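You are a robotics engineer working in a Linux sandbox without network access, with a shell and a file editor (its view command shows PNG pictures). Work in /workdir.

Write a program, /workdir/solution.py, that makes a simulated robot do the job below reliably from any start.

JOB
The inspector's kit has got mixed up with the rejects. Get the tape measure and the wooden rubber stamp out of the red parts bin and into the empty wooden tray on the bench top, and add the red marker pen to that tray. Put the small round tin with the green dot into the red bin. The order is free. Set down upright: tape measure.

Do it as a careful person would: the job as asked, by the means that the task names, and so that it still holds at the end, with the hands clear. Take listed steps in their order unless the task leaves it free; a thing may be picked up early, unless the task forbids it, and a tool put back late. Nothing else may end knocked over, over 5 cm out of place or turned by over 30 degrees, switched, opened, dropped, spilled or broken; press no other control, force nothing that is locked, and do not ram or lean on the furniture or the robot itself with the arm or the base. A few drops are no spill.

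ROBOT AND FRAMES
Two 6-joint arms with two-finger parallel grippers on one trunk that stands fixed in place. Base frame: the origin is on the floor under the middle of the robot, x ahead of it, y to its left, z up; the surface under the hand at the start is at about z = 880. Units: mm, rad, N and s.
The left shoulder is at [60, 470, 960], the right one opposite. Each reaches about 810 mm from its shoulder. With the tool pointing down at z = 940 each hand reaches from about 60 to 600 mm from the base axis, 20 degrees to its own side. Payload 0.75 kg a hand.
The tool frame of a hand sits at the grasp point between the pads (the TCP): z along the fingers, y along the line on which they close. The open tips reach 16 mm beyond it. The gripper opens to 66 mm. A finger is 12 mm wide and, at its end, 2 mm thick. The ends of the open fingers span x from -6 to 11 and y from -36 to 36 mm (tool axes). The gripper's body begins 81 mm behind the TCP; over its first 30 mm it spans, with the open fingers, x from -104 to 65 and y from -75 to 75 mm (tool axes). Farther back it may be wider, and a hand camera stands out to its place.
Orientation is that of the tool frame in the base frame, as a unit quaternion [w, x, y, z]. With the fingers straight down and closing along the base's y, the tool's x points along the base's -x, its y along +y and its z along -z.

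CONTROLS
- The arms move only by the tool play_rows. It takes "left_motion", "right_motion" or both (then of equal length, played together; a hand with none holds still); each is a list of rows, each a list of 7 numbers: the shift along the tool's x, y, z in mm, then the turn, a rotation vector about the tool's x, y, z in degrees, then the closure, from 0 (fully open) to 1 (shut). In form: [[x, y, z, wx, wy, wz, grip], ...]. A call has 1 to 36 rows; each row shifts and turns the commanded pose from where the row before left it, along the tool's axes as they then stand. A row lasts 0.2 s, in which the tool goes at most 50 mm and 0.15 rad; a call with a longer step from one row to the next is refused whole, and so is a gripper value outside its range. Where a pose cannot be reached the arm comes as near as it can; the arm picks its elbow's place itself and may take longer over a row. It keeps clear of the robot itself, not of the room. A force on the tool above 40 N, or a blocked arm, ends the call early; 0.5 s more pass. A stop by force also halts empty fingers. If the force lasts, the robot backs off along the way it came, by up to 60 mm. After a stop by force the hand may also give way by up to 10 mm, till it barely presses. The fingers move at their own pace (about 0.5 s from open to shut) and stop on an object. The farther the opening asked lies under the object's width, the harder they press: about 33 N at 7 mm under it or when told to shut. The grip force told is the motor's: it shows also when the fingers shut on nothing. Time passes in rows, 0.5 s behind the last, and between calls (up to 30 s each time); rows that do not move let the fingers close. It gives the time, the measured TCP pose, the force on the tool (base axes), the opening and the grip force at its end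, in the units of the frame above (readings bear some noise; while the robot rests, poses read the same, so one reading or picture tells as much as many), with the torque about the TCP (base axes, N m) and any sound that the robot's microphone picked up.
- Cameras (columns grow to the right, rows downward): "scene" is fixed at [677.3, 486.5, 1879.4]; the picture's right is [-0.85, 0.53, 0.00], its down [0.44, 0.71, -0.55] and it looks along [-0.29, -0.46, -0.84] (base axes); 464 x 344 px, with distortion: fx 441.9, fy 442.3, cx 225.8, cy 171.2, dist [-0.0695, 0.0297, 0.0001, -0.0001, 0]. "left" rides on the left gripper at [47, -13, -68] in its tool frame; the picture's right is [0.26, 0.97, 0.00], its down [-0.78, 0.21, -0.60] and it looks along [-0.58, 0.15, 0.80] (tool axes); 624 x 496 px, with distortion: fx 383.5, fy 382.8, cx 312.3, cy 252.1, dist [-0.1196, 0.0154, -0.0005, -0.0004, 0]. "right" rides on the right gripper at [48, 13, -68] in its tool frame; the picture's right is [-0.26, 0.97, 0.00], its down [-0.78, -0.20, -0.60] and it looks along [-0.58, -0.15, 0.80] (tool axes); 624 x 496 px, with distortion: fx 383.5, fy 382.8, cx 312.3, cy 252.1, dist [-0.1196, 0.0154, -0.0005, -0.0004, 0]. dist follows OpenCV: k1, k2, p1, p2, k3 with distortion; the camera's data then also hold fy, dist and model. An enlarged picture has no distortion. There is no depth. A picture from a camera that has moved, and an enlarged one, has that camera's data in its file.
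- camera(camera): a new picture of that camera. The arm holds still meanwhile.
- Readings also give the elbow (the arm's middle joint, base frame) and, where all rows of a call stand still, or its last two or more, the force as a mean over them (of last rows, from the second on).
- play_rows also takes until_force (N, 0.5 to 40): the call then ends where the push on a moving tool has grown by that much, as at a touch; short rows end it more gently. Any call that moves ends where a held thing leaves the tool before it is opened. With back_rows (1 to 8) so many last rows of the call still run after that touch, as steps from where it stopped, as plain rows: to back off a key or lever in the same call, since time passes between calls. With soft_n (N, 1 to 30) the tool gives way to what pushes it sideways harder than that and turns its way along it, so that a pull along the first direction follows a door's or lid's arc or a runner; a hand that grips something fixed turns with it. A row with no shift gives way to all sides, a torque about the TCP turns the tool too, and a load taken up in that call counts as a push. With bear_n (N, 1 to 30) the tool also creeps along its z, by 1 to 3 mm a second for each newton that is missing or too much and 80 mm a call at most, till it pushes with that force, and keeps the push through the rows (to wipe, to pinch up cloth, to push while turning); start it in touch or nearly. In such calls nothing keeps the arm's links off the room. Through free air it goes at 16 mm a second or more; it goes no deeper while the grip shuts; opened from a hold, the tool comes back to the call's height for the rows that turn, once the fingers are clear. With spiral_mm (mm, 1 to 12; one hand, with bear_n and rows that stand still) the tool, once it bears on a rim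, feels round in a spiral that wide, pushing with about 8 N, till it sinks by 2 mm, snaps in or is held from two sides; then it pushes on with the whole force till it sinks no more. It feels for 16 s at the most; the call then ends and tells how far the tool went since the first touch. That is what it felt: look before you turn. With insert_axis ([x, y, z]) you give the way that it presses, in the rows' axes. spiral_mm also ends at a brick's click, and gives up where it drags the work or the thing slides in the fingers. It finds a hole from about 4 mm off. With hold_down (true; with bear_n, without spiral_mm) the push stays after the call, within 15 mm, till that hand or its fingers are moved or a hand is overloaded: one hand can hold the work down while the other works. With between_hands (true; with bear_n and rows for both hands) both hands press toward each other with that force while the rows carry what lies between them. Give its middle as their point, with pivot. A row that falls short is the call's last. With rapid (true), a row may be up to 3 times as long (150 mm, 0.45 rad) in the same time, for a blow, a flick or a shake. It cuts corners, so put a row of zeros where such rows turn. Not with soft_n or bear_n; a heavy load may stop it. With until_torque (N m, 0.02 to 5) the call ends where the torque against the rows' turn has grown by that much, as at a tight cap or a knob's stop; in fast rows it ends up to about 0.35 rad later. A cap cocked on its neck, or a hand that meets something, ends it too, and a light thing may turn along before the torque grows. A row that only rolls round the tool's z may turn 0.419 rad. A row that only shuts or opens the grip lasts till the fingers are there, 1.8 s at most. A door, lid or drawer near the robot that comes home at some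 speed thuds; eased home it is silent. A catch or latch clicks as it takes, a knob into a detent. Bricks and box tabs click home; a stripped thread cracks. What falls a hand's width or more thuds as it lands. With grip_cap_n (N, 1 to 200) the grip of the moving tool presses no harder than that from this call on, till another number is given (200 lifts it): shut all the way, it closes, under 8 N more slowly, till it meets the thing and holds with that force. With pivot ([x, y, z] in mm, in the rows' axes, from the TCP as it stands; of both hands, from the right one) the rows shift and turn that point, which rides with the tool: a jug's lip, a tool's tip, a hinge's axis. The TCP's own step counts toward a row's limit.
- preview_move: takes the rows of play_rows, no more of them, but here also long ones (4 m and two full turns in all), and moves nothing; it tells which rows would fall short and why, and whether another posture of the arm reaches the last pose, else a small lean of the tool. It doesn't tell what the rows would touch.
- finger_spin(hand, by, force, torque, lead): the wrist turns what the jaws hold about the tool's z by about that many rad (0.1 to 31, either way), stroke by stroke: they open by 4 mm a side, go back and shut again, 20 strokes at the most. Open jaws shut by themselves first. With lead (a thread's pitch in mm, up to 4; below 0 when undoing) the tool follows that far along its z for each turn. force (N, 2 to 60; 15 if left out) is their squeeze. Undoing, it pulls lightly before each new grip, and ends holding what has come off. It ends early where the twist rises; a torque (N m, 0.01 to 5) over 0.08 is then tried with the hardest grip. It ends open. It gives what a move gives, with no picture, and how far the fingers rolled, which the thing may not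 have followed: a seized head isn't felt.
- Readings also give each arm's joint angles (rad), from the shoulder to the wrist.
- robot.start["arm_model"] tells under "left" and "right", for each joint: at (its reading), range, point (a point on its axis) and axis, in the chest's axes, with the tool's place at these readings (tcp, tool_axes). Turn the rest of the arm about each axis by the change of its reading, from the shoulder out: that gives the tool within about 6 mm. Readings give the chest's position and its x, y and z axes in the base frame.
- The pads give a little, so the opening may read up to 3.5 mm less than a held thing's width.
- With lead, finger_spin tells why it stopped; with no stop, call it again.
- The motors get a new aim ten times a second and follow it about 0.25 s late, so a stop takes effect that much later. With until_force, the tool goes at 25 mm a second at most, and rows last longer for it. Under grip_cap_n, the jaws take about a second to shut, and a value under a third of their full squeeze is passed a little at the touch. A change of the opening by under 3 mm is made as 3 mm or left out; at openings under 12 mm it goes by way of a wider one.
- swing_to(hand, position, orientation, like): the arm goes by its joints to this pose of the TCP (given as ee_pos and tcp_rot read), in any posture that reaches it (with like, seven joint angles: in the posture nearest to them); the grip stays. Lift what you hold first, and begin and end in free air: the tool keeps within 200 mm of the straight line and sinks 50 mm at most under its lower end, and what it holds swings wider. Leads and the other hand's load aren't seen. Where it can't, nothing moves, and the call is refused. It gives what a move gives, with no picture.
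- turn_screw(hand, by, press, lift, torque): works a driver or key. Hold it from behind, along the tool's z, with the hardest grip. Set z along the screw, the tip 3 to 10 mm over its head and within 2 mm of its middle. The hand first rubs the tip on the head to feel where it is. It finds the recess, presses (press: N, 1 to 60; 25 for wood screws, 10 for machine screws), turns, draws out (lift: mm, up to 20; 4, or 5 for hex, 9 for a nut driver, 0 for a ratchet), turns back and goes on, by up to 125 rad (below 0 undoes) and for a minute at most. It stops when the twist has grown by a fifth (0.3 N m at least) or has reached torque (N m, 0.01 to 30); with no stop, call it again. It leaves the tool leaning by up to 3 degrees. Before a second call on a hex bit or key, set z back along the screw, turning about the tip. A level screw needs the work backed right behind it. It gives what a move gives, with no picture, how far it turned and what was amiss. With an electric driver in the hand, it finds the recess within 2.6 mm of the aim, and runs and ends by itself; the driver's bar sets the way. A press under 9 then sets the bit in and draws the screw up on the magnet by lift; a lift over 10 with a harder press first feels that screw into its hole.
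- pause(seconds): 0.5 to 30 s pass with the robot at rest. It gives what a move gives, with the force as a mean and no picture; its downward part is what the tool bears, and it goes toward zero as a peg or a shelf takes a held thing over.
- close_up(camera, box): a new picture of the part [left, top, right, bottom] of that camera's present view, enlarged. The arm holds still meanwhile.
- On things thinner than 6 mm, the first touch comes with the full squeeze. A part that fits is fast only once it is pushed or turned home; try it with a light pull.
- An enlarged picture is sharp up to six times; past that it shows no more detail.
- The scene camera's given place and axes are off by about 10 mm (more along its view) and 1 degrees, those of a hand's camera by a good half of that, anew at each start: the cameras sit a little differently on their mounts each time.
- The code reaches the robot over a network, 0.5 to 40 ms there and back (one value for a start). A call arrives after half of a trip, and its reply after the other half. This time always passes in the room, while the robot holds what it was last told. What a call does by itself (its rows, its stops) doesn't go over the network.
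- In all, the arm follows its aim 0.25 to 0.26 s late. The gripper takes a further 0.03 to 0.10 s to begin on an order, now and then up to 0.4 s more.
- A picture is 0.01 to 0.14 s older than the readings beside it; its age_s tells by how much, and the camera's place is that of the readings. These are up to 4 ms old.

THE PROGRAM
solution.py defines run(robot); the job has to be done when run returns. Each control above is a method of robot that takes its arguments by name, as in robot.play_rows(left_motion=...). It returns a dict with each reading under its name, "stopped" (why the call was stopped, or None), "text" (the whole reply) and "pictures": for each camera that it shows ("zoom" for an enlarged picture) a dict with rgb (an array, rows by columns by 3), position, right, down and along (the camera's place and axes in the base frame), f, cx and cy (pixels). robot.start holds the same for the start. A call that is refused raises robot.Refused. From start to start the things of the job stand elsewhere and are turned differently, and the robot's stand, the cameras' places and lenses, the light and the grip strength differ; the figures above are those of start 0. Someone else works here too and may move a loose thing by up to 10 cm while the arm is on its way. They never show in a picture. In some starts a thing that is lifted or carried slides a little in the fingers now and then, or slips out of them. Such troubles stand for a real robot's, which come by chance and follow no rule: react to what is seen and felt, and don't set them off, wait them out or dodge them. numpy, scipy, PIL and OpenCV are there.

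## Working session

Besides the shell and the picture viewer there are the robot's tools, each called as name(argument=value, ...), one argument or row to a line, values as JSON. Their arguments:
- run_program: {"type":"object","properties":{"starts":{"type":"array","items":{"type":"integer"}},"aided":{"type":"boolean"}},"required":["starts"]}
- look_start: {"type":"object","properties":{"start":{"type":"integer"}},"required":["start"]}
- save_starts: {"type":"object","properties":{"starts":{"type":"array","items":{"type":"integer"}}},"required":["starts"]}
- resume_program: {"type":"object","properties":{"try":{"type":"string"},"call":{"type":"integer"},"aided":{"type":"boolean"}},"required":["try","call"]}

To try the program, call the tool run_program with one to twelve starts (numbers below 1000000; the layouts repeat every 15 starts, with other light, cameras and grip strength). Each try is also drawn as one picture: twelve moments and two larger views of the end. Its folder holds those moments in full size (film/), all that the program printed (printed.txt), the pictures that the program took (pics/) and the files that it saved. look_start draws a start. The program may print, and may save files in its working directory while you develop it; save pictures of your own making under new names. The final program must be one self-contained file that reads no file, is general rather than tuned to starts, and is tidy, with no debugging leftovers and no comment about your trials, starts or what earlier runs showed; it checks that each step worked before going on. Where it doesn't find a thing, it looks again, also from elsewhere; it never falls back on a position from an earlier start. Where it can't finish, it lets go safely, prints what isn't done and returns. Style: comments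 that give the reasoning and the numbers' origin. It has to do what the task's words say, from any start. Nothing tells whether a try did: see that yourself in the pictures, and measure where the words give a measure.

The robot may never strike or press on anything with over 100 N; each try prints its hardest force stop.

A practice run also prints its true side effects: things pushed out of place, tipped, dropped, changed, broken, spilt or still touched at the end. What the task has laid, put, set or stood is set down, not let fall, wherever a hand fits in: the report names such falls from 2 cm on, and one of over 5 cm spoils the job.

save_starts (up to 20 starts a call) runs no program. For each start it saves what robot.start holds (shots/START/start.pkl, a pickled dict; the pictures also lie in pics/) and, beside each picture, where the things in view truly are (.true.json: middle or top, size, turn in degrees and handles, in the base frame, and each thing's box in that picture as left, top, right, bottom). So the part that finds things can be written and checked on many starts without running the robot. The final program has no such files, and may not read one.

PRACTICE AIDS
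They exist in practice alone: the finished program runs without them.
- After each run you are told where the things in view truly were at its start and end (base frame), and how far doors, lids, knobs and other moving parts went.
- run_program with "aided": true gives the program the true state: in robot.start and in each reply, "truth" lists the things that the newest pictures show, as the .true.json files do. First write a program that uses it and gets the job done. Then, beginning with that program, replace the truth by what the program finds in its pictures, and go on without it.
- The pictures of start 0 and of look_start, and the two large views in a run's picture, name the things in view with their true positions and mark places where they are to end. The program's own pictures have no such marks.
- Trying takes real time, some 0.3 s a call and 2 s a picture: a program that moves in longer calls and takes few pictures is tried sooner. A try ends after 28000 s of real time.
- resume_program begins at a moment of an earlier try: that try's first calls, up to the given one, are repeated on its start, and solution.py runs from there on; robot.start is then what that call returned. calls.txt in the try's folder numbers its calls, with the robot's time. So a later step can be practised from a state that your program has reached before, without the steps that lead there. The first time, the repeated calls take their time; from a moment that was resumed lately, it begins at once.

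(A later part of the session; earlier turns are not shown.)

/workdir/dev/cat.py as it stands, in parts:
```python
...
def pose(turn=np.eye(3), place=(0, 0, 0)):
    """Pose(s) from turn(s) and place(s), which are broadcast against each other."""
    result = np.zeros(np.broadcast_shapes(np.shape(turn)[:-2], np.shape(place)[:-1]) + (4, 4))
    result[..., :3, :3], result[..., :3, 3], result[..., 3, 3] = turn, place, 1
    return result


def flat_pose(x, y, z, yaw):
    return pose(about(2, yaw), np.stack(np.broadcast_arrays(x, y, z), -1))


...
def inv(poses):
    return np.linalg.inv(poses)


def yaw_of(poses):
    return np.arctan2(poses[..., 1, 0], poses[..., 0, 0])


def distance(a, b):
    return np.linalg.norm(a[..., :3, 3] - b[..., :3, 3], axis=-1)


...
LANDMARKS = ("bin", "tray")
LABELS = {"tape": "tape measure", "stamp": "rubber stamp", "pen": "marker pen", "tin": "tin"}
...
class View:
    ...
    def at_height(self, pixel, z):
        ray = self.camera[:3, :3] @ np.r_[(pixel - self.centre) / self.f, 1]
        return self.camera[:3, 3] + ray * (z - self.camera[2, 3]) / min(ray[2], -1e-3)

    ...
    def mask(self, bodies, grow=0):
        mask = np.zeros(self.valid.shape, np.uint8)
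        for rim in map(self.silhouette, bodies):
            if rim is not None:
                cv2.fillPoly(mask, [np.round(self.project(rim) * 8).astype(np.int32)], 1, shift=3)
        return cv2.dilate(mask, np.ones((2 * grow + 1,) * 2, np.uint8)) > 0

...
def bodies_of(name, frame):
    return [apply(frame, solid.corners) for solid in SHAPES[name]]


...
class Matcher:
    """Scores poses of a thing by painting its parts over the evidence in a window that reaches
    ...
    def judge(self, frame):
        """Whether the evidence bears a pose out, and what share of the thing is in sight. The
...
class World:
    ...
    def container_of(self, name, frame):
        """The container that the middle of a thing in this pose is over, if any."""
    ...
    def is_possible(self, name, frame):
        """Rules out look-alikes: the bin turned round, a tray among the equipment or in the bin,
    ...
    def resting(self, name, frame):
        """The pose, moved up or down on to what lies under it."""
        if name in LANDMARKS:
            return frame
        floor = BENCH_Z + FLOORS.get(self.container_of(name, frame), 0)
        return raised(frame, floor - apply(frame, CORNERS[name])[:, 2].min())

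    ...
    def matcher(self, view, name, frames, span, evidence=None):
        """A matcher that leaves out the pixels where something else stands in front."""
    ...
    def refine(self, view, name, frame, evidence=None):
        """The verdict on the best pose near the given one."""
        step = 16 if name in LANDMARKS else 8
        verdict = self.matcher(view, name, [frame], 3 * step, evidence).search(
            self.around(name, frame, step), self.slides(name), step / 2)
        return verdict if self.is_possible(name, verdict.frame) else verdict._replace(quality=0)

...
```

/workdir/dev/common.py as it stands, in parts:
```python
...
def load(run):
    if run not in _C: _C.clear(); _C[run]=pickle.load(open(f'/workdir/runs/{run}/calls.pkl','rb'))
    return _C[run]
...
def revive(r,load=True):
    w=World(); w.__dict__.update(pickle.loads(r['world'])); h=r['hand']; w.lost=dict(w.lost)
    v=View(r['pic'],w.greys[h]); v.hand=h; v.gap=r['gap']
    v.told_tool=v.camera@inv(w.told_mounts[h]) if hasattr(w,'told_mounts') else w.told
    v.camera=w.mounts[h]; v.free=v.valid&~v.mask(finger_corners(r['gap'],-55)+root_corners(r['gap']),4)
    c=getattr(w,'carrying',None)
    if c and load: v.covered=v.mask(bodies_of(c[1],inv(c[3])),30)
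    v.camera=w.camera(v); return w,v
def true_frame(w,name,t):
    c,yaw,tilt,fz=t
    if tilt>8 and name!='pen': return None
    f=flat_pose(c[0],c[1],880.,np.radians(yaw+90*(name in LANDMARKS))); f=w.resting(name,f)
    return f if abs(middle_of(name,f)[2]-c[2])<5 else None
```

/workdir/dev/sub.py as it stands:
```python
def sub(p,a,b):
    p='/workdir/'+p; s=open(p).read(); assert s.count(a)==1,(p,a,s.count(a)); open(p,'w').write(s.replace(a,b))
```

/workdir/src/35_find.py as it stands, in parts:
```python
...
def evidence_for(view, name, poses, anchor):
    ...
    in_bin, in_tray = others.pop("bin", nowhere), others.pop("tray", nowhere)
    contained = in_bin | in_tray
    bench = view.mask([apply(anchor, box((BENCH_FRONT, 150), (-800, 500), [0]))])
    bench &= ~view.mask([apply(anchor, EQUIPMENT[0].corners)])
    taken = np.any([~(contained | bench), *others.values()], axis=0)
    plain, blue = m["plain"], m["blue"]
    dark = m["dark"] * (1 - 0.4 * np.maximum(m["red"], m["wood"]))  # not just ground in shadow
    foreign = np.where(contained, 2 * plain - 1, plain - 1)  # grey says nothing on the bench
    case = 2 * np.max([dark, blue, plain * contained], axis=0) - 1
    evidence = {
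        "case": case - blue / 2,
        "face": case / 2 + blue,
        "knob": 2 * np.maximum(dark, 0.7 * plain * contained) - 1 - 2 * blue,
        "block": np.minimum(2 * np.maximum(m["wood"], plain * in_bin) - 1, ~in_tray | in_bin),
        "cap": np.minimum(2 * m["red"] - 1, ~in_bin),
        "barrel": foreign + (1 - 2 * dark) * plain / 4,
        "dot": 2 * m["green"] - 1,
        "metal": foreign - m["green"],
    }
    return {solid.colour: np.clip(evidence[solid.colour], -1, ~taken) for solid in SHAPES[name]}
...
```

View /workdir/viz/a.png

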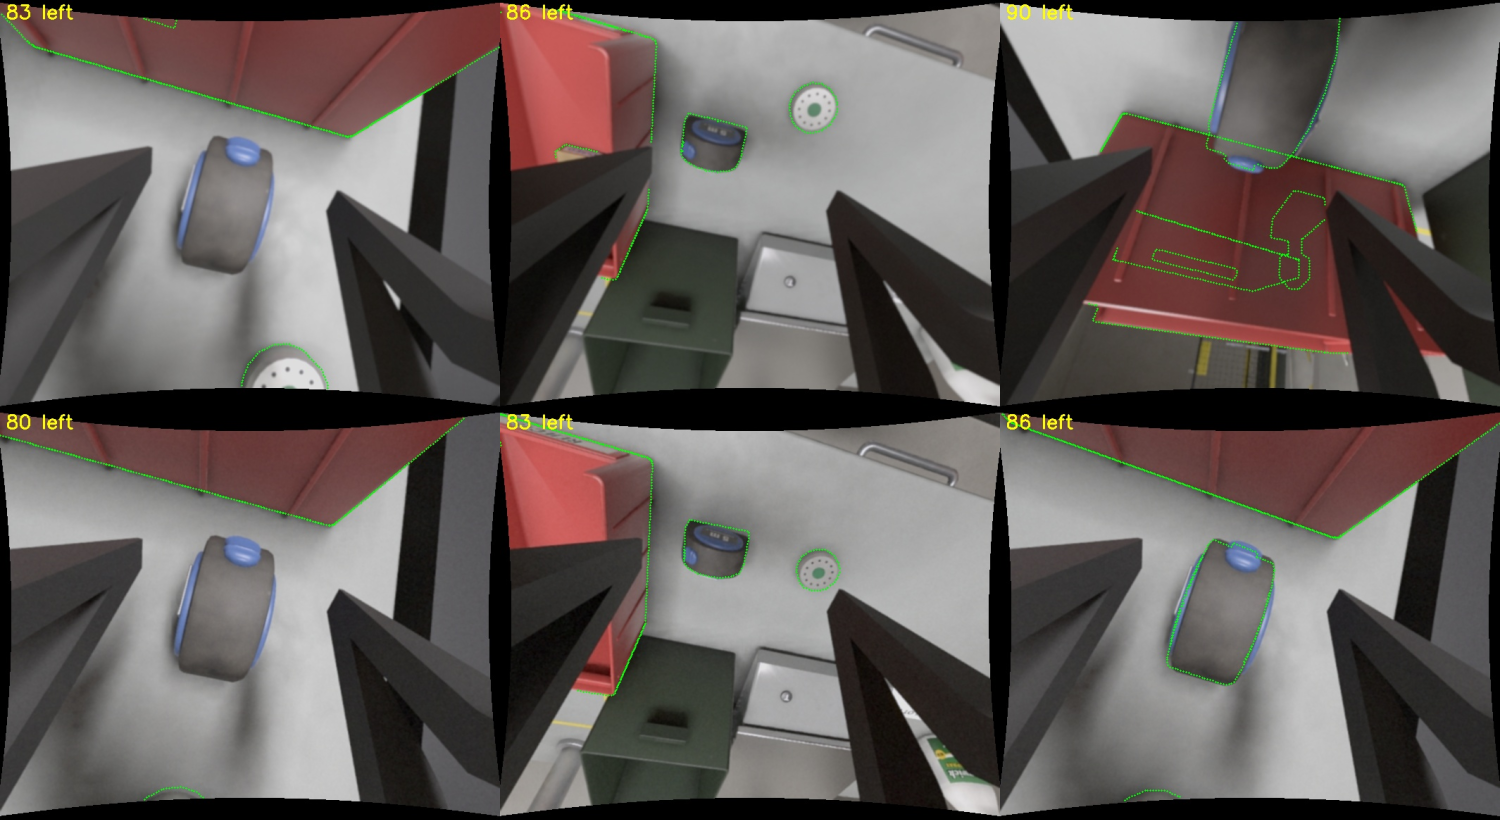

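```bash
cd /workdir/dev && cat ds.py common.py cat.py; ls ../ds | wc -l; ls ../ds | sed 's/_.*//' | sort | uniq -c; du -sh ../ds ../runs; df -h /workdir | tail -1; cat e2p.py | head -40
```

```text
"""labelled looks -> small pickles"""
import sys,glob,pickle,os; import numpy as np
TN={'tape':'tape','stamp':'stamp','pen':'marker','tin':'desiccant','bin':'reject bin','tray':'empty wooden'}
os.makedirs('/workdir/ds',exist_ok=True)
for d in sorted(sum((glob.glob(f'/workdir/runs/{a}*') for a in sys.argv[1:]),[])):
    C=pickle.load(open(d+'/calls.pkl','rb')); truth={}; out=[]
    for i,(k,kw,r) in enumerate(C):
        if k=='world':
            n,h,gap,st=kw[0]; rep=C[i-1][2]
            out.append(dict(run=d.split('/')[-1],n=n,hand=h,gap=gap,world=st,pic=rep['pictures'][h],truth=dict(truth)))
        elif r and r.get('truth'):
            for t in r['truth']:
                for n,key in TN.items():
                    if key in t['name'] and 'centre' in t: truth[n]=(t['centre'],t['yaw'],t['tilt'],t['foot_top_z'])
    pickle.dump(out,open('/workdir/ds/'+d.split('/')[-1]+'.pkl','wb')); print(d.split('/')[-1],len(out),end='; ')
import sys, pickle, time, glob
sys.path.insert(0,'/workdir/dev')
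src=''.join(open(f).read() for f in sorted(glob.glob('/workdir/src/*.py')))
src=src.replace("        # The containers and the tin's dot are told","        self.means = np.array([0, edges, main, second, seen[3] / (sizes[3] + 1)])\n        # The containers and the tin's dot are told").replace("        return best if best.quality","        self.best = best\n        return best if best.quality")
open('/workdir/dev/cat.py','w').write(src)
from cat import *
def grid(ims,n,scale=1,path='/workdir/viz/a.png'):
    H=max(i.shape[0] for i in ims);W=max(i.shape[1] for i in ims)
    ims=[np.pad(i,((0,H-i.shape[0]),(0,W-i.shape[1]),(0,0))) for i in ims]; ims+=[np.zeros_like(ims[0])]*(-len(ims)%n)
    g=np.vstack([np.hstack(ims[k:k+n]) for k in range(0,len(ims),n)])
    cv2.imwrite(path,cv2.resize(g,None,fx=scale,fy=scale,interpolation=cv2.INTER_AREA))
def bgr(v): return ((255*np.clip(v.rgb[:,:,::-1]/255.,0,1)**0.7).astype(np.uint8)*v.valid[...,None]).copy()
def draw(v,bodies,im=None,col=(0,255,0),spacing=3):
    if im is None: im=bgr(v)
    X,N=v.outline(bodies,spacing)
    for u in v.project(X): cv2.circle(im,tuple(np.round(u).astype(int)),0,col,-1)
    return im
def tr(r,name,key='centre'):
    for t in r['truth']:
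        if name in t['name'] and key in t: return t
np.set_printoptions(suppress=True,linewidth=200,precision=2)
_C={}
def load(run):
    if run not in _C: _C.clear(); _C[run]=pickle.load(open(f'/workdir/runs/{run}/calls.pkl','rb'))
    return _C[run]
def looks(run): return [kw[0][0] for k,kw,r in load(run) if k=='world']
def replay(run,n):
    """world and view just after look n"""
    C=load(run)
    for i,(k,kw,r) in enumerate(C):
        if k=='world' and kw[0][0]==n:
            _,h,gap,st=kw[0]; w=World.__new__(World); w.__dict__=pickle.loads(st); w.notes=[]; reply=C[i-1][2]
            v=View(reply['pictures'][h],w.greys[h]); v.hand=h; v.gap=gap; v.camera=w.mounts[h]; v.free=v.valid&~v.mask(finger_corners(gap,-55),4); v.camera=w.camera(v); v.reply=reply
            return w,v
def ev_img(v,e):
    a=list(e.values()); a=(a+a)[:2]
    return (np.dstack([a[1],a[0],a[0]])*v.free[...,None]*127+127).astype(np.uint8)

def records(pattern='*'):
    for f in sorted(glob.glob(f'/workdir/ds/{pattern}.pkl')): yield from pickle.load(open(f,'rb'))
def record(run,n): return [r for r in records(run) if r['n']==n][0]
def revive(r,load=True):
    w=World(); w.__dict__.update(pickle.loads(r['world'])); h=r['hand']; w.lost=dict(w.lost)
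    v=View(r['pic'],w.greys[h]); v.hand=h; v.gap=r['gap']
    v.told_tool=v.camera@inv(w.told_mounts[h]) if hasattr(w,'told_mounts') else w.told
    v.camera=w.mounts[h]; v.free=v.valid&~v.mask(finger_corners(r['gap'],-55)+root_corners(r['gap']),4)
    c=getattr(w,'carrying',None)
    if c and load: v.covered=v.mask(bodies_of(c[1],inv(c[3])),30)
    v.camera=w.camera(v); return w,v
def true_frame(w,name,t):
    c,yaw,tilt,fz=t
    if tilt>8 and name!='pen': return None
    f=flat_pose(c[0],c[1],880.,np.radians(yaw+90*(name in LANDMARKS))); f=w.resting(name,f)
    return f if abs(middle_of(name,f)[2]-c[2])<5 else None
"""Sort the inspector's kit: tape measure, stamp and marker into the tray, tin into the bin.

The arms read their own pose some degrees off and the cameras sit loosely, so the program
first calibrates itself: each hand camera against its own fingers, and each arm against the
outlines of the bin and the tray. Things are found by fitting their shapes to colour maps.
Every pick and set-down is planned with a model of the hand, checked by a picture and by the
finger gap, and planned anew from fresh pictures whenever the scene is not as expected.

Units are mm, rad and N; poses are 4 x 4 matrices in the base frame.
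"""
from collections import Counter, namedtuple
from copy import copy
from functools import cached_property, reduce
from itertools import permutations

import cv2
import numpy as np
from scipy.spatial import ConvexHull
from scipy.spatial.transform import Rotation

BENCH_Z = 880.0  # given with the job; what is left of it goes into each arm's calibration
HANDS = ("left", "right")


# ---------------------------------------------------------------------------------- geometry

def rot(vector):
    return Rotation.from_rotvec(vector).as_matrix()


def rotvec(matrix):
    return Rotation.from_matrix(matrix).as_rotvec()


def about(axis, angle):
    """Turn(s) about the x (0), y (1) or z (2) axis."""
    i, j = (axis + 1) % 3, (axis + 2) % 3
    turn = np.zeros(np.shape(angle) + (3, 3))
    turn[..., axis, axis] = 1
    turn[..., i, i] = turn[..., j, j] = np.cos(angle)
    turn[..., j, i] = np.sin(angle)
    turn[..., i, j] = -np.sin(angle)
    return turn


def pose(turn=np.eye(3), place=(0, 0, 0)):
    """Pose(s) from turn(s) and place(s), which are broadcast against each other."""
    result = np.zeros(np.broadcast_shapes(np.shape(turn)[:-2], np.shape(place)[:-1]) + (4, 4))
    result[..., :3, :3], result[..., :3, 3], result[..., 3, 3] = turn, place, 1
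    return result


def flat_pose(x, y, z, yaw):
    return pose(about(2, yaw), np.stack(np.broadcast_arrays(x, y, z), -1))


def raised(poses, height):
    return flat_pose(0, 0, height, 0) @ poses


def apply(poses, points):
    return points @ np.swapaxes(poses[..., :3, :3], -1, -2) + poses[..., None, :3, 3]


def inv(poses):
    return np.linalg.inv(poses)


def yaw_of(poses):
    return np.arctan2(poses[..., 1, 0], poses[..., 0, 0])


def distance(a, b):
    return np.linalg.norm(a[..., :3, 3] - b[..., :3, 3], axis=-1)


def angle_between(a, b):
    return np.linalg.norm(rotvec(a[:3, :3].T @ b[:3, :3]))


def combinations(*axes):
    """Every combination of the axes' values, as one flat array for each axis."""
    return [a.ravel() for a in np.meshgrid(*axes, indexing="ij")]


def ramp(value, low, high):
    return np.clip((value - low) / (high - low), 0, 1)


class Solid:
    """A convex body, with the colour that it shows in pictures."""

    def __init__(self, corners, colour=None):
        self.hull = ConvexHull(np.asarray(corners, float))
        self.corners = self.hull.points[self.hull.vertices]
        self.planes = np.unique(self.hull.equations.round(4), axis=0)
        self.colour = colour

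    def gap(self, points):
        """Distance of points from the body: below 0 inside, on the safe side near edges."""
        return (points @ self.planes[:, :3].T + self.planes[:, 3]).max(-1)

    def skin(self, count):
        """Points spread evenly over the surface (steps of the plastic number's powers)."""
        faces = self.hull.points[self.hull.simplices]
        a, b = faces[:, 1] - faces[:, 0], faces[:, 2] - faces[:, 0]
        area = np.cumsum(np.linalg.norm(np.cross(a, b), axis=1))
        k = np.arange(count) + 0.5
        i = np.searchsorted(area, k / count * area[-1])
        uv = k[:, None] * [0.7548777, 0.5698403] % 1
        uv = np.where(uv.sum(1, keepdims=True) > 1, 1 - uv, uv)
        return faces[i, 0] + uv[:, :1] * a[i] + uv[:, 1:] * b[i]

    def shell(self, spacing):
        """Corners and surface points, about that far apart."""
        return np.vstack([self.corners, self.skin(int(self.hull.area / spacing ** 2))])


def box(xs, ys, zs):
    return np.stack(combinations(xs, ys, zs), 1)


def circle(radius, count=16):
    angle = np.arange(count) * 2 * np.pi / count
    return radius * np.c_[np.cos(angle), np.sin(angle)]


def lathe(*profile):
    """Corners of a body turned about z, from (radius, z) pairs."""
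    return np.array([[x, y, z] for radius, z in profile for x, y in circle(radius)])


def slab(outline, ys):
    """Corners of an outline in the x-z plane, drawn out along y."""
    return np.array([[x, y, z] for x, z in outline for y in ys])


# ------------------------------------------------------------------------------------ shapes
# All sizes were measured in calibrated pictures. A thing's frame lies in the middle of its
# foot, with x along its length.

def bin_shape():
    """235 x 150 x 125, 3 mm walls that taper downward, the front (-x) cut down to 71."""
    def corner(sx, sy, z, degrees, inset=0.0):
        half_x, half_y = 112.7 + 5.0 * z / 125, 72.2 + 3.1 * z / 125
        a = np.radians(degrees)
        return [sx * (half_x - 5 + (5 - inset) * np.cos(a)),
                sy * (half_y - 5 + (5 - inset) * np.sin(a)), z]

    both, arc = (-1, 1), (0, 45, 90)
    walls = [[corner(sx, sy, z, a) for sx in both for sy in both for z in (3, 4) for a in arc],
             [corner(1, sy, z, a) for sy in both for z in (3, 125) for a in arc],
             [corner(-1, sy, z, a) for sy in both for z in (3, 71) for a in arc],
             box((104, 114), (-68, 68), (107, 119))]  # the lip inside the back wall
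    for sy in both:
        walls.append([corner(sx, sy, z, 90, inset)
                      for sx in both for z in (3, 125) for inset in (0, 3)])
        walls.append([corner(-1, sy, z, a) for z in (3, 125) for a in arc]
                     + [[corner(-1, sy, z, 0)[0], sy * 63, z] for z in (3, 125)])
    label = Solid(box((-117.5, -114), (-54, 54), (35, 63)), "label")
    return [Solid(wall, "red") for wall in walls] + [label]


def tray_shape():
    """249 x 145 x 27; the floor reaches up to the tops of the thin ribs that cross it."""
    x, y = 124.6, 72.7
    walls = [box((-x, x), (-y, y), (0, FLOORS["tray"]))]
    for s in (-1, 1):
        walls += [box((s * 118, s * x), (-y, y), (0, 27.3)),
                  box((-x, x), (s * 68, s * y), (0, 27.3))]
    return [Solid(wall, "wood") for wall in walls]


def rod(radius, start, end):
    return lathe((radius, start), (radius, end))[:, [2, 0, 1]] + [0, 0, 9]


FLOORS = {"bin": 4.0, "tray": 9.0}  # what things stand on, above the bench
INSIDE = {"bin": (110.0, 69.0), "tray": (118.0, 68.0)}  # half length and width at the floor
TAPE_SIDE = np.vstack([circle(33.5) + [0, 33.5], [(-35, 0), (35, 0), (35, 24), (-35, 24)]])
SHAPES = {
    "bin": bin_shape(),
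    "tray": tray_shape(),
    "tape": [Solid(slab(TAPE_SIDE, (-16, 16)), "case"),
             Solid(slab(circle(25) + [0, 33.5], (-17.5, -16)), "face"),
             Solid(slab(circle(25) + [0, 33.5], (16, 17.5)), "face"),
             Solid(slab([(16, 64), (18, 66), (29, 56), (27, 54)], (-6, 6)), "face")],
    "stamp": [Solid(lathe((13.3, 52), (13.3, 69), (5, 78)), "knob"),
              Solid(lathe((6, 22), (6, 52)), "knob"),
              Solid(box((-31, 31), (-15, 15), (0, 22)), "block")],
    "pen": [Solid(rod(9, 20.5, 67.5), "cap"), Solid(rod(8.5, -61, 20.5), "barrel"),
            Solid(rod(8, -67.5, -61), "cap")],
    "tin": [Solid(lathe((7.7, 13.8), (7.7, 14)), "dot"),
            Solid(lathe((26, 0), (26, 14)), "metal")],
}
CORNERS = {name: np.vstack([solid.corners for solid in shape]) for name, shape in SHAPES.items()}
MIDDLES = {name: (corners.min(0) + corners.max(0)) / 2 for name, corners in CORNERS.items()}
SHELLS = {name: np.vstack([solid.shell(9) for solid in shape]) for name, shape in SHAPES.items()}
# The ways in which a thing can come to rest after a fall, besides standing on its foot.
FALLEN = {"tape": [about(0, np.pi / 2), about(0, -np.pi / 2)],
          "stamp": [about(0, np.pi / 2), about(1, 1.88)]}  # on the block's side; on its end
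# The equipment along the back of the bench, as keep-out boxes in the frame of the bin.
EQUIPMENT = [Solid(box((111, 450), (50, 600), (0, 190))),  # green can, scale
             Solid(box((205, 450), (-470, -270), (0, 340))),  # metal frame
             Solid(box((150, 450), (-900, 50), (0, 45)))]  # filled trays
BENCH_FRONT = -170.0  # in that frame too
LANDMARKS = ("bin", "tray")
LABELS = {"tape": "tape measure", "stamp": "rubber stamp", "pen": "marker pen", "tin": "tin"}

# The hand in the tool frame. The fingers were fitted to their outlines in the hand cameras,
# the rest was measured in close-ups of the scene camera.
FULL_GAP = 66.0
PAD = np.array([4.0, 0.0, 11.0])  # the middle between the pads, 5 mm behind the tips
HAND_BODY = np.vstack([Solid(corners).shell(9) for corners in (
    box((-20, 20), (-75, 75), (-105, -81)),  # rail
    box((-35, 35), (-45, 45), (-106, -102)),  # plate behind the rail
    box((41, 65), (-22, 22), (-91, -69)),  # hand camera, on either side of the middle
    slab([(-22, -87), (-34, -87), (-110, -122), (-68, -142), (-22, -135)], (-21, 21)),  # bracket
    slab([(-101, -98), (-110, -122), (-72, -140), (-63, -116)], (-21, 21)),  # the block on it
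    box((-35, 35), (-35, 35), (-230, -106)),  # motor and wrist
)])


def finger_corners(gap, root):
    """Both fingers, as wedges from the tips back to z = root: x from, x to, y from, y to."""
    tip = np.array([-0.8, 8.95, 0.15, 1.63])
    back = tip + (np.array([-17.2, 18.3, 4.6, 22.0]) - tip) * (16 - root) / 46
    return [np.vstack([box(e[:2], side * (gap / 2 + e[2:]), [z])
                       for e, z in ((tip, 16), (back, root))]) for side in (-1, 1)]


def root_corners(gap):
    """Both fingers from z = -30 back to the rail."""
    root = np.vstack([box((-17, 18), (4, 22), [-30]), box((-28, 28), (4, 24), [-58]),
                      box((-22, 22), (4, 24), [-81])]) + [0, gap / 2, 0]
    return [root * [1, side, 1] for side in (-1, 1)]


FINGER = np.vstack([Solid(both[1]).shell(7) for both in (finger_corners(0, -30), root_corners(0))])


def finger_points(gap):
    finger = FINGER + [0, gap / 2, 0]
    return np.vstack([finger, finger * [1, -1, 1]])


def hand_points(gap):
    return np.vstack([HAND_BODY, finger_points(gap)])


# -------------------------------------------------------------------------------- kinematics
# Link lengths and ranges are those of robot.start["arm_model"]. The joints are: waist,
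# shoulder, elbow, forearm roll, wrist pitch, wrist roll. The left arm's turns are mirrored.

MIRROR = {"left": -1.0, "right": 1.0}
SHOULDER = {"left": np.array([60.0, 470.0, 960.0]), "right": np.array([60.0, -470.0, 960.0])}
UPPER_ARM, FOREARM, HAND_LENGTH = np.array([60.0, 0.0, 300.0]), 300.0, 199.7
# Stretched, the wrist is 606 from the shoulder; the rest is left for making up the arm's sag.
< truncated lines 328-1510 >
...ross, 6, 2)
            self.reach(down[1:], within)
        else:
            self.reach(across + down[-1:], within)

    def nudge(self, height):
        """Shifts the command straight up or down, whatever the hand has done so far."""
        aim, self.aim = self.aim, raised(self.aim, height)
        stopped = self.play([inv(aim) @ self.aim, np.eye(4)])
        self.check_load()
        return stopped

    def touch_down(self, goal, slide):
        """Lowers the load by feel, from RUN_IN above where it would touch if it had slid. The
        force reading is too rough for that, but the arm is soft (about 1.5 N a mm): the load
        stands when the hand stays behind its command. Friction can hold the hand back as well,
        so no joint may turn back on the way, and a touch high up needs three steps of proof."""
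        self.follow(shaft(self.hand, raised(goal, slide), RUN_IN, 6)[::-1], touching=True)
        heights, stops = [self.tool[2, 3] - goal[2, 3]], 0
        while heights[-1] > -15 and len(heights) < 30:
            stopped = self.nudge(-4)
            heights.append(self.tool[2, 3] - goal[2, 3])
            if stopped:  # friction may have done that, so the proof begins anew
                heights, stops = heights[-1:], stops + 1
                if heights[-1] < 4 or stops == 5:
                    break
            steps = 2 if heights[-1] < 8 else 3
            sunk = heights[-1 - steps] - heights[-1] if len(heights) > steps else np.inf
            if sunk < 1.25 * steps:
                self.nudge(3 * steps - sunk)  # takes most of the pressure off
                break

    def look(self):
        picture = self.robot.camera(camera=self.hand)["pictures"][self.hand]
        move, load = self.carrying, []
        if move:  # the thing covers the picture from where it should hang to where it may
            held = self.tool @ inv(move.grasp)
            load = [np.vstack(corners) for corners in zip(*(
                bodies_of(move.name, inv(self.tool) @ raised(held, -slide))
                for slide in (0, SLIDES[move.name])))]
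        return self.world.observe(self.hand, picture, self.told, self.gap, load)


# --------------------------------------------------------------------------------------- job

def outlook(x, y, z, degrees, lean=0.0):
    return pointing_down((x, y, z), np.radians(degrees), np.radians(lean))


def outlook_over(frame):
    """The hand and its pose that bring a place into the open upper part of the picture."""
    x, y = frame[:2, 3]
    x, y = np.clip([x - 80, y + 20 * np.sign(y)], [260, -480], [420, 480])
    return nearer_hand(frame), outlook(x, y, 1135, 0)


# Each hand waits before its own shoulder and looks across the bench, above all but the frame.
PARKED = {"left": outlook(320, 430, 1150, -75), "right": outlook(320, -450, 1150, 75)}
TRIES = 12  # grasps for one thing; a fruitless search for it or for a way to grasp it counts as 3


class Job:
    def __init__(self, robot):
        self.robot, self.world = robot, World()
        self.arms = {hand: Arm(robot, self.world, hand) for hand in HANDS}
        self.tries = Counter()
        self.unsettled = set()  # things that were gripped and have not been set down since

    # Looking

    def park(self, hand):
        if distance(self.arms[hand].tool, PARKED[hand]) > 60:
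            self.arms[hand].travel(PARKED[hand])

    def go(self, hand, goal, within=None):
        """Takes a hand somewhere, once the other one is out of its way."""
        self.park("right" if hand == "left" else "left")
        self.arms[hand].travel(goal, within)

    def look(self, hand):
        """Updates all things from the hand's view, those that are known first."""
        view, held = self.arms[hand].look(), [arm.carrying.name for arm in self.arms.values()
                                              if arm.carrying]
        for name in sorted(GOALS, key=lambda name: name not in self.world.poses):
            if name not in held and not self.unknown(LANDMARKS):
                self.world.sight(view, name)

    def look_from(self, hand, tool):
        self.go(hand, tool)
        self.look(hand)

    def outlooks(self, names):
        """Places to look from: over where the things were last, across the bench, down into the
        containers, and then over the rest of the bench."""
        lost = self.world.lost
        yield from [outlook_over(lost[name]) for name in names if name in lost]
        yield from PARKED.items()
        for name in LANDMARKS:
            if name in self.world.poses:
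                yield outlook_over(self.world.poses[name])
        for x, y, degrees in ((330, 300, 0), (400, 300, 90), (400, 150, -90), (400, 100, 90)):
            yield "left", outlook(x, y, 1140, degrees, -10)
            yield "right", outlook(x, -y, 1140, -degrees, -10)

    def unknown(self, names):
        return [name for name in names if name not in self.world.poses]

    def survey(self, names, least=0):
        """Looks from one place after another until these things are known."""
        for count, (hand, tool) in enumerate(self.outlooks(self.unknown(names))):
            if count >= least and not self.unknown(names):
                break
            self.look_from(hand, tool)

    def is_home(self, name):
        frame, goal = self.world.poses.get(name), GOALS[name]
        return (frame is not None and goal in self.world.poses
                and self.world.share_inside(name, frame, goal) > 0.97
                and (name != "tape" or frame[2, 2] > 0.9))

    # Handling

    def home_in(self, move):
        """Brings the hand over the thing, guided by pictures."""
        name, arm, world, grip = move.name, self.arms[move.hand], self.world, move.grip
        planned, entry = world.poses[name], run_up(name, grip, move.grasp)
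        world.tried.append(planned @ move.grasp)
        self.go(move.hand, raised(planned @ entry, HOVER), within=3)
        for _ in range(3):
            if not world.sight(arm.look(), name) or self.unknown(LANDMARKS):
                world.lose(name)
                raise Setback(f"the {LABELS[name]} is not where it was")
            frame = world.poses[name]
            if (distance(frame, planned) > 20 or angle_between(frame, planned) > 0.35
                    or Planner(world, name).grasp_room(frame, grip, move.grasp[None]) < LEAST_ROOM):
                raise Setback(f"the {LABELS[name]} lies otherwise than planned for")
            hover = within_reach(move.hand, raised(frame @ entry, HOVER))
            if distance(arm.tool, hover) < 5 and angle_between(arm.tool, hover) < 0.08:
                break
            arm.move(hover, 10, within=3)
        arm.set_opening(grip.opening if grip.width else 0)
        arm.reach(shaft(move.hand, raised(frame @ entry, 14), HOVER - 14, 8)[::-1], 2, tries=3)

    def drag(self, move):
        """Slides the thing below the hand to its spot. Aimed 8 mm too low, the soft arm presses
        with some 10 N, and the fingertips hold better than the ground does."""
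        arm = self.arms[move.hand]
        start, end = (raised(frame @ move.grasp, -8)
                      for frame in (self.world.poses[move.name], self.spot()))
        arm.follow(shaft(move.hand, start, 22, 4)[::-1] + path_between(move.hand, start, end, 5),
                   touching=True)
        self.world.lose(move.name)
        arm.withdraw()

    def pick(self, move):
        """Shuts the fingers on the thing below the hand, and lifts it."""
        name, arm, world, grip = move.name, self.arms[move.hand], self.world, move.grip
        for grasp in [run_up(name, grip, move.grasp), move.grasp][0 if grip.run_up else 1:]:
            arm.move(world.poses[name] @ grasp, 4, within=2, tries=2)
        if world.sight(arm.look(), name) and distance(arm.tool, world.poses[name] @ move.grasp) > 8:
            raise Setback(f"the {LABELS[name]} is not between the fingers")
        arm.set_opening(0)
        world.lose(name)
        if abs(arm.gap - grip.width) > 6:
            raise Setback(f"the fingers missed the {LABELS[name]}")
        arm.carrying = move
        self.unsettled.add(name)
        arm.lift(25)

    def check_spot(self, move):
        """Keeps the spot for a load if it is still free and in reach, or else aims at the best
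        other one: in the thing's container, or failing that on the bench."""
        planner, spot = Planner(self.world, move.name), self.spot()
        for spots in (lambda: (spot[None], np.zeros(1)), lambda: planner.container_spots(spot),
                      lambda: planner.bench_spots(spot, [move.hand])):
            best = planner.best_set_down(move.hand, spot, move.grip, move.grasp[None], np.zeros(1),
                                         *spots())
            if best[0] < np.inf:
                self.aim_at(move.name, best[2])
                return

    def put(self, hand):
        """Carries the load to its spot, checks the spot by a picture, and sets the load down."""
        arm = self.arms[hand]
        move = arm.carrying

        def above_spot():
            return raised(self.spot() @ move.grasp, SLIDES[move.name] + RUN_IN)

        self.go(hand, above_spot(), within=4)
        for _ in range(3):
            self.look(hand)
            self.survey(LANDMARKS)
            self.check_spot(move)
            hover = within_reach(hand, above_spot())
            if distance(arm.tool, hover) < 10 and angle_between(arm.tool, hover) < 0.15:
                break
            self.go(hand, above_spot(), within=4)
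        self.release(arm, self.spot())
        self.look(hand)

    def aim_at(self, name, spot):
        """Notes a spot relative to a container, whose pose is corrected with every picture."""
        self.ground = self.world.container_of(name, spot) or "bin"
        self.local_spot = inv(self.world.last_poses[self.ground]) @ spot

    def spot(self):
        return self.world.last_poses[self.ground] @ self.local_spot

    def release(self, arm, spot):
        """Sets the load down on a spot below it, and draws the fingers up clear of it."""
        move = arm.carrying
        arm.touch_down(spot @ move.grasp, SLIDES[move.name])
        self.world.settle(move.name, spot)
        self.unsettled.discard(move.name)
        arm.carrying = None
        arm.set_opening(release_gap(move.grip))
        if move.grip.run_up:
            arm.move(arm.tool @ inv(move.grasp) @ run_up(move.name, move.grip, move.grasp), 4)
        arm.withdraw()

    def free_hands(self):
        """Ends with both hands open and clear. A load is set down, never let fall."""
        for hand, arm in self.arms.items():
            if arm.carrying:
                self.put(hand)
            elif arm.opening < FULL_GAP:
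                arm.set_opening(max(arm.opening, min(arm.gap + 16, FULL_GAP)))
                arm.withdraw()

    # The whole

    def next_move(self):
        """What to do next; None if nothing is left that can be done. A thing that fell into its
        container is taken up and set down properly, if the hand gets at it there."""
        for stage in STAGES:
            while True:
                names = [name for name in stage if self.tries[name] < TRIES
                         and (name in self.unsettled or not self.is_home(name))]
                if not names:
                    break
                self.survey([*LANDMARKS, *names])
                if self.unknown(LANDMARKS):
                    return None
                names = [name for name in names if name in self.unsettled or not self.is_home(name)]
                known = [name for name in names if name in self.world.poses]
                move = "tape" in known and rescue_move(self.world) or next_move(self.world, known)
                if move:
                    return move
                for name in names:
                    self.tries[name] += 3
                    if name in self.world.poses:  # it may lie otherwise than it seemed
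                        self.look_from(*outlook_over(self.world.poses[name]))
        return None

    def work(self):
        surveyed = inspected = False
        for _ in range(5 * TRIES):
            try:
                if not surveyed:  # four views from different sides calibrate both arms
                    self.survey([*LANDMARKS, *GOALS], least=4)
                    surveyed = True
                self.free_hands()
                move = self.next_move()
                if move:
                    inspected = False
                    self.tries[move.name] += 1
                    self.aim_at(move.name, move.spot)
                    self.home_in(move)
                    if move.grip.width:
                        self.pick(move)
                        self.put(move.hand)
                    else:
                        self.drag(move)
                elif inspected or self.unknown(LANDMARKS):
                    break
                else:
                    for name in LANDMARKS:
                        self.look_from(*outlook_over(self.world.last_poses[name]))
                    inspected = True
            except (Setback, self.robot.Refused) as setback:
                print(setback)

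    def wind_up(self):
        """Puts down what is still held right where it is, and draws both hands back."""
        for hand, arm in self.arms.items():
            try:
                if arm.carrying:
                    held = arm.tool @ inv(arm.carrying.grasp)
                    self.release(arm, self.world.resting(arm.carrying.name, held))
                self.park(hand)
            except (Setback, self.robot.Refused) as setback:
                print(setback)


def run(robot):
    job = Job(robot)
    job.work()
    job.wind_up()
    for name, goal in GOALS.items():
        if not job.is_home(name):
            print(f"Not done: the {LABELS[name]} was not seen in its place in the {goal}.")
50
      6 010
      8 012
      8 013
      2 014
      8 015
      8 016
     10 018
1.5G	../ds
3.7G	../runs
/dev/vda        252G  6.7G   75G   9% /
import pickle,sys,numpy as np,cv2
res=pickle.load(open(sys.argv[1],'rb')); rows=[]
for a,b in ((2,1),(2,3),(2,0)):
    ims=[]
    for n in ('tape','stamp','pen','tin'):
        im=np.full((320,320,3),255,np.uint8)
        for t in (-0.5,0,0.5): k=int(160+150*t); cv2.line(im,(k,0),(k,319),(200,200,200)); cv2.line(im,(0,k),(319,k),(200,200,200))
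        for r in res:
            if r[3]==n and min(r[6],r[8])>0.3 and r[0]!='find':
                col={'bin':(0,0,220),'tray':(0,150,0),None:(220,0,0)}[r[4]]; p=(int(160+150*r[9][a]),int(160-150*r[9][b]))
                cv2.circle(im,p,2,col,-1) if r[0]=='track' else cv2.drawMarker(im,p,col,cv2.MARKER_TILTED_CROSS,7)
        cv2.putText(im,f"{n} x=main y={['halo','edges','main','rest'][b]}",(4,14),0,0.45,(0,0,0)); cv2.rectangle(im,(0,0),(319,319),(0,0,0)); ims.append(im)
    rows.append(np.hstack(ims))
cv2.imwrite('/workdir/viz/a.png',np.vstack(rows))
```

```bash
cd /workdir/dev && python3 ds.py 026 >/dev/null && cat > e10.py <<'EOF'
"""tape: terms of the verdict at the true place (pos) and at the same place once it is empty or shifted (neg)"""
from common import *
import cat
from multiprocessing import Pool
cv2.setNumThreads(1)
old=Matcher.judge
def j(s,f): r=old(s,f); Matcher.last=s.means; return r
Matcher.judge=j
def one(f):
    R=pickle.load(open(f,'rb')); out=[]; rng=np.random.default_rng(0); n='tape'
    for r in R:
        w,v=revive(r); T=r['truth']
        if n not in T or not all(k in w.poses and k in T and np.linalg.norm(w.poses[k][:2,3]-T[k][0][:2])<15 for k in LANDMARKS): continue
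        off=np.mean([w.poses[k][:2,3]-T[k][0][:2] for k in LANDMARKS],0); c=getattr(w,'carrying',None)
        if c and c[1]==n: continue
        f=true_frame(w,n,T[n])
        if f is None: continue
        f=pose(place=[*off,0])@f; w.poses[n]=f; w.lost={}
        tests=[('pos',w.resting(n,f@flat_pose(*rng.normal(0,2,2),0,rng.normal(0,0.05))))]
        for k in range(30):   # an empty place in the middle of the view
            p=v.at_height(v.centre+rng.uniform(-150,100,2),910); g=w.resting(n,flat_pose(p[0],p[1],880,rng.uniform(0,7)))
            if distance(g,f)>95 and distance(g,v.camera)<450 and w.is_possible(n,g) and -150<(inv(w.anchor)@g)[0,3]<100 and all(distance(g,x)>70 for k,x in w.poses.items() if k in LABELS): tests.append(('neg',g)); break
        for kind,g in tests:
            if (v.mask(bodies_of(n,g))&v.free).sum()<50: continue
            share=w.matcher(v,n,[g],0).judge(g).share
            if share<0.25: continue
            vd=w.refine(v,n,g); a=np.degrees(yaw_of(vd.frame)-yaw_of(f))
            out.append((kind,r['run'],r['n'],w.container_of(n,g) or 'bench',round(distance(g,v.camera)),share,vd.quality,*Matcher.last[1:4],distance(vd.frame,f),abs((a+180)%360-180)))
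    return out
if __name__=='__main__':
    with Pool(2) as P: res=sum(P.map(one,sorted(glob.glob(f'/workdir/ds/{sys.argv[1]}.pkl')),1),[])
    pickle.dump(res,open('res10.pkl','wb'))
    for where in ('bin','bench','tray'):
        for kind in ('pos','neg'):
            R=[r for r in res if r[0]==kind and r[3]==where]
            if not R: continue
            A=np.array([r[5:] for r in R]); pc=(1,5,25,50) if kind=='pos' else (50,90,97,100)
            print(where,kind,len(R),'pass',(A[:,1]>0.5).sum(),'edges',np.percentile(A[:,2],pc),'main',np.percentile(A[:,3],pc),'second',np.percentile(A[:,4],pc), *(['err',np.percentile(A[:,5],(50,90)),np.percentile(A[:,6],(50,90))] if kind=='pos' else []))
            for r in [r for r in R if (r[6]<0.5)==(kind=='pos') and r[5]>0.55][:8]: print('     ',r[1:5],np.array(r[5:]))
EOF
time OMP_NUM_THREADS=1 python3 e10.py '0[12][68]*'
```

```text
bin pos 151 pass 150 edges [0.37 0.48 0.55 0.63] main [0.11 0.4  0.72 0.79] second [0.19 0.51 0.58 0.89] err [1.69 3.63] [1.45 9.22]
bin neg 59 pass 0 edges [-0.15  0.29  0.53  0.72] main [-0.5  -0.29 -0.16  0.  ] second [-0.19  0.    0.12  0.25]
bench pos 75 pass 72 edges [0.4  0.47 0.63 0.66] main [-0.22 -0.15  0.06  0.39] second [0.38 0.68 0.93 0.97] err [2.21 4.77] [1.53 3.35]
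      ('026_start212', 83, 'bench', 182) [ 1.    0.    0.77 -0.24  0.98  0.41  0.99]
      ('026_start216', 80, 'bench', 175) [ 1.    0.    0.74 -0.15  0.98  4.71  1.77]
      ('026_start216', 93, 'bench', 123) [ 0.93  0.    0.57 -0.21  0.87  5.02  1.53]
bench neg 197 pass 4 edges [-0.43  0.    0.44  0.75] main [-0.63  0.    0.15  0.61] second [-0.16  0.    0.09  0.48]
      ('016_start37', 101, 'bench', 259) [  0.77   0.57   0.49   0.08   0.   140.81 128.47]
      ('016_start38', 159, 'bench', 196) [  1.     0.67   0.35   0.3    0.01 282.81 164.26]
      ('026_start211', 76, 'bench', 243) [  0.84   0.78   0.75   0.02   0.   114.49 166.67]
      ('026_start219', 186, 'bench', 199) [  0.87   0.53   0.66  -0.13   0.   511.22 173.67]
tray pos 99 pass 99 edges [0.53 0.54 0.62 0.67] main [0.26 0.39 0.71 0.88] second [0.   0.13 0.64 0.87] err [1.8  4.23] [2.21 8.44]
tray neg 81 pass 7 edges [0.2  0.63 0.79 0.82] main [-0.57  0.19  0.41  0.58] second [-0.29  0.    0.07  0.29]
real	1m36.380s
user	3m7.762s
sys	0m1.518s
```

```bash
cd /workdir && cp -r src src_v4 && PYTHONPATH=dev python3 - <<'EOF'
from sub import sub
sub('src/35_find.py','''    case = 2 * np.max([dark, blue, plain * contained], axis=0) - 1
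''','''    shiny = np.minimum(1.4 * dark, 1)  # under the lamp, the black case looks mid-grey
    case = 2 * np.max([shiny, blue, plain * contained], axis=0) - 1
''')
EOF
cd dev && OMP_NUM_THREADS=1 python3 e10.py '0[12][68]*'; cd .. ; cp src_v4/35_find.py src/ ; PYTHONPATH=dev python3 - <<'EOF'
from sub import sub
sub('src/35_find.py','''    case = 2 * np.max([dark, blue, plain * contained], axis=0) - 1
''','''    shiny = np.where(contained, dark, np.minimum(1.3 * dark, 1))  # under the lamp, the black case looks mid-grey
    case = 2 * np.max([shiny, blue, plain * contained], axis=0) - 1
''')
sub('src/35_find.py','''"face": case / 2 + blue,''','''"face": np.minimum(case / 2, contained) + blue - 0.3 * ~contained * (1 - blue),''')
EOF
cd dev && OMP_NUM_THREADS=1 python3 e10.py '0[12][68]*' | grep -A8 bench
```

```text
bin pos 151 pass 151 edges [0.33 0.48 0.55 0.63] main [0.3  0.54 0.8  0.84] second [0.2  0.54 0.64 0.89] err [1.69 3.88] [1.51 9.46]
bin neg 59 pass 0 edges [-0.14  0.29  0.54  0.72] main [-0.38 -0.02  0.03  0.3 ] second [-0.01  0.07  0.17  0.3 ]
bench pos 75 pass 75 edges [0.37 0.47 0.62 0.67] main [0.04 0.13 0.39 0.78] second [0.47 0.72 0.94 0.98] err [2.42 4.96] [1.51 3.35]
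bench neg 197 pass 3 edges [-0.42  0.04  0.45  0.75] main [-0.45  0.15  0.39  0.84] second [-0.13  0.05  0.32  0.49]
      ('016_start37', 101, 'bench', 259) [  0.77   0.98   0.49   0.49   0.   140.81 128.47]
      ('026_start211', 76, 'bench', 243) [  0.84   0.78   0.75   0.02   0.   114.49 166.67]
      ('026_start219', 186, 'bench', 199) [  0.87   0.57   0.66  -0.09   0.   511.22 173.67]
tray pos 99 pass 99 edges [0.4  0.54 0.61 0.67] main [0.29 0.46 0.76 0.91] second [0.   0.13 0.64 0.87] err [1.97 4.83] [2.09 9.51]
tray neg 81 pass 11 edges [0.2  0.53 0.75 0.82] main [-0.38  0.47  0.66  0.77] second [-0.13  0.06  0.2   0.49]
      ('016_start42', 81, 'tray', 199) [  0.68   0.6    0.45   0.15   0.   162.28 105.87]
bench pos 75 pass 75 edges [0.4  0.48 0.61 0.67] main [-0.02  0.07  0.32  0.7 ] second [0.29 0.46 0.89 0.95] err [2.31 4.67] [1.46 3.41]
bench neg 197 pass 3 edges [-0.44  0.    0.41  0.75] main [-0.55  0.01  0.43  0.76] second [-0.32  0.    0.    0.44]
      ('016_start37', 101, 'bench', 259) [  0.77   0.57   0.49   0.08   0.   140.81 128.47]
      ('026_start211', 76, 'bench', 243) [  0.84   0.78   0.75   0.02   0.   114.49 166.67]
      ('026_start219', 186, 'bench', 199) [  0.87   0.56   0.66  -0.1    0.   511.22 173.67]
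tray pos 99 pass 99 edges [0.53 0.54 0.62 0.67] main [0.26 0.39 0.71 0.88] second [0.   0.13 0.64 0.87] err [1.81 4.23] [2.26 8.44]
tray neg 81 pass 8 edges [0.22 0.59 0.79 0.82] main [-0.57  0.19  0.39  0.47] second [-0.32  0.    0.04  0.23]
```

```bash
cd /workdir && cp src_v4/35_find.py src/ && cd dev && time OMP_NUM_THREADS=1 python3 e2.py find '0[12][568]*' tape && python3 e3.py res_find.pkl | cut -c1-170; cd ..; PYTHONPATH=dev python3 - <<'EOF'
from sub import sub
sub('src/35_find.py','''    case = 2 * np.max([dark, blue, plain * contained], axis=0) - 1
''','''    glossy = np.minimum(1.3 * dark, 1)  # under the lamp, the black case looks mid-grey
    case = 2 * np.max([glossy, blue, plain * contained], axis=0) - 1
''')
EOF
cd dev && OMP_NUM_THREADS=1 python3 e2.py find '0[12][568]*' tape && python3 e3.py res_find.pkl | cut -c1-170
```

```text
228
tape find 228 visible 80 missed 0 wrong 5 time 2.79 max 6.7
   ok score [0.66 0.69 0.87 1.09 1.16] quality [1.44 1.62 1.74 1.82 1.97]
     015_start11 319 tray 391 0.49 True [0.58 1.46 0.84] [ 20.53 110.45   1.  ]
     016_start42 167 tray 386 0.6 True [0.6  1.3  0.87] [25.   79.64  1.  ]
     018_start100 166 tray 191 0.5 True [0.59 1.47 0.67] [13.1  25.36  1.  ]
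     026_start213 219 tray 367 0.6 True [0.68 1.43 0.92] [12.5  87.36  1.  ]
     026_start217 133 tray 357 0.52 True [0.55 1.41 0.77] [ 6.11 87.    1.  ]
Still running in the background as job /tmp/bash_jobs.1000/99d75169fd4f (pid 9101).
real	6m5.753s
user	11m48.705s
sys	0m1.395s
```

```bash
tail -n +9 /tmp/bash_jobs.1000/99d75169fd4f/stdout
```

```text
228
tape find 228 visible 80 missed 0 wrong 6 time 3.23 max 6.7
   ok score [0.65 0.74 0.9  1.15 1.23] quality [1.4  1.62 1.85 1.93 2.03]
     015_start11 319 tray 391 0.49 True [0.63 1.44 0.89] [ 21.73 113.73   1.  ]
     016_start37 169 tray 316 0.81 True [1.04 1.78 1.  ] [ 6.47 94.91  1.  ]
     016_start39 182 tray 376 0.55 True [0.56 1.29 0.81] [16.61 90.94  1.  ]
     016_start42 167 tray 386 0.6 True [0.65 1.41 0.87] [23.93 80.46  1.  ]
     026_start213 219 tray 367 0.6 True [0.72 1.38 0.97] [10.53 86.95  1.  ]
     026_start217 133 tray 357 0.52 True [0.6  1.51 0.77] [ 6.11 87.    1.  ]
```

```bash
cd /workdir && for s in 210 219; do echo "== $s"; grep -n -B9 -A7 "SETBACK" runs/026_start$s/trace.txt | cut -c1-170; done; echo; grep -n "TRUTH stamp" runs/026_start212/trace.txt | tail -4; cat dev/exp1.py
```

```text
== 210
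124-[89] move right [292.2 -64.5 930. ] yaw92 lean0 side-0 err [-0.1 -1.1 -0.1] 0.1deg calls 1 gap 57.5 F [1. 1. 5.]
125-[90] look right [292.  -65.7 929.8] yaw92 lean-0 side-0 gap 57.5 n=1 med=0.00 bin [424.9  67.5] 0 tray [ 453.8 -101.8] 1
126-[90]    sight tape [292.3 -68.5 913.5] -90 tilt 0 q2.37 s0.97 
127-[91] opening right 0 -> 31.6 26.3
128-[92]    TRUTH tape [287.0, -69.0, 931.0] -89.0 1 897.0 | held-model [-4.  2.  1.] tilt 1 gap 31.6
129-[92] move right [292.2 -65.7 954.4] yaw92 lean-0 side-0 err [-0.8 -0.9 -7.9] 1.0deg calls 1 gap 31.6 F [ -1.  -2. -12.]
130-[92] === PUT right
131-[93] STOPPED stopped in row 5 (right hand): the held thing left the tool; the commanded pose is now the measured one
132-[93]    TRUTH tape [293.0, -75.0, 913.0] -87.0 1 880.0 | held-model [  2.  -4. -78.] tilt 1 gap 0.0
133:[93] SETBACK reach the tape measure slipped out of the fingers
134-[94] opening right 16.0 -> 15.9 0.1
135-[95] move right [ 291.9  -67.  1072.2] yaw92 lean-1 side-0 err [ 1.1 -1.2  8.4] 1.3deg calls 1 gap 15.9 F [-11. -21. -13.]
136-[96] opening right 66.0 -> 65.9 0.0
137-[97] move right [ 293.1  -67.8 1135. ] yaw92 lean1 side-1 err [-0.4  0.1 -2. ] 0.0deg calls 1 gap 65.9 F [-13. -21. -17.]
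138-[98] move right [ 260.   -91.8 1135. ] yaw0 lean0 side0 err [0.8 1.  2.6] 0.3deg calls 1 gap 65.9 F [11. 18. 13.]
139-[99] look right [ 261.1  -91.1 1137.5] yaw-0 lean0 side0 gap 65.9 n=1 med=0.00 bin [423.9  67.4] -0 tray [ 453.5 -101.9] 1
140-[99]    sight pen [ 449.3 -126.1  898. ] 180 tilt 0 q2.57 s1.00 
== 219
83-[58] move left [372.8 127.5 929.6] yaw89 lean-5 side0 err [-0.8  0.6 -0.6] 0.5deg calls 3 gap 58.0 F [-14.  14.  -3.]
84-[59] look left [372.  128.2 929. ] yaw89 lean-5 side0 gap 58.0 n=1 med=0.00 bin [411.2 123.4] 0 tray [411.5 -77.2] 0
85-[59]    sight tape [373.2 121.6 917.5] -92 tilt 0 q2.36 s0.97 
86-[60] opening left 0 -> 31.6 31.9
87-[61]    TRUTH tape [380.0, 121.0, 933.0] -90.0 1 899.0 | held-model [ 7. -3. -0.] tilt 1 gap 31.6
88-[61] move left [372.3 128.  954.2] yaw89 lean-5 side0 err [ 0.6  0.9 -8.8] 0.8deg calls 1 gap 31.6 F [ -1.   0. -13.]
89-[61] === PUT left
90-[62] STOPPED stopped in row 4 (left hand): the held thing left the tool; the commanded pose is now the measured one
91-[62]    TRUTH tape [380.0, 123.0, 917.0] -90.0 1 884.0 | held-model [  8.  -1. -78.] tilt 1 gap 0.0
92:[62] SETBACK reach the tape measure slipped out of the fingers
93-[63] opening left 16.0 -> 16.1 0.0
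94-[64] move left [ 372.1  129.5 1071.8] yaw89 lean-5 side0 err [-2.3  2.4  9.7] 1.2deg calls 1 gap 16.1 F [-15.  16. -12.]
95-[65] opening left 66.0 -> 66.0 0.1
96-[66] move left [ 369.6  131.6 1135. ] yaw90 lean-5 side-0 err [-0.9  1.4  0.5] 0.2deg calls 1 gap 66.0 F [-17.  18. -18.]
97-[67] move left [ 291.2  144.2 1135. ] yaw0 lean0 side0 err [ 1.6 -4.7 -2.6] 0.4deg calls 1 gap 66.0 F [ 14. -19.  12.]
98-[68] look left [ 291.7  139.4 1132.6] yaw-0 lean-0 side0 gap 66.0 n=1 med=0.00 bin [411.7 123.4] 0 tray [411.1 -77.4] 0
99-[68]    sight stamp [455.8 123.6 923. ] 90 tilt 0 q1.18 s1.00 

212:[151]    TRUTH stamp [317.0, -23.0, 927.0] -103.0 9 886.0 | held-model [ 7.  2. -1.] tilt 1 gap 24.4
213:[152]    TRUTH stamp [317.0, -24.0, 927.0] -103.0 9 886.0 | held-model [ 7.  1. -1.] tilt 1 gap 24.4
214:[153]    TRUTH stamp [317.0, -23.0, 927.0] -103.0 9 886.0 | held-model [ 7.  1. -1.] tilt 1 gap 24.4
216:[155]    TRUTH stamp [313.0, -21.0, 925.0] -104.0 17 884.0

def _exp(robot):
    job=Job(robot); w=job.world
    for n in LABELS: w.lost[n]=flat_pose(430,110,884,0)
    job.work(); job.wind_up()
    print({n:job.is_home(n) for n in GOALS})
_run=_exp
```

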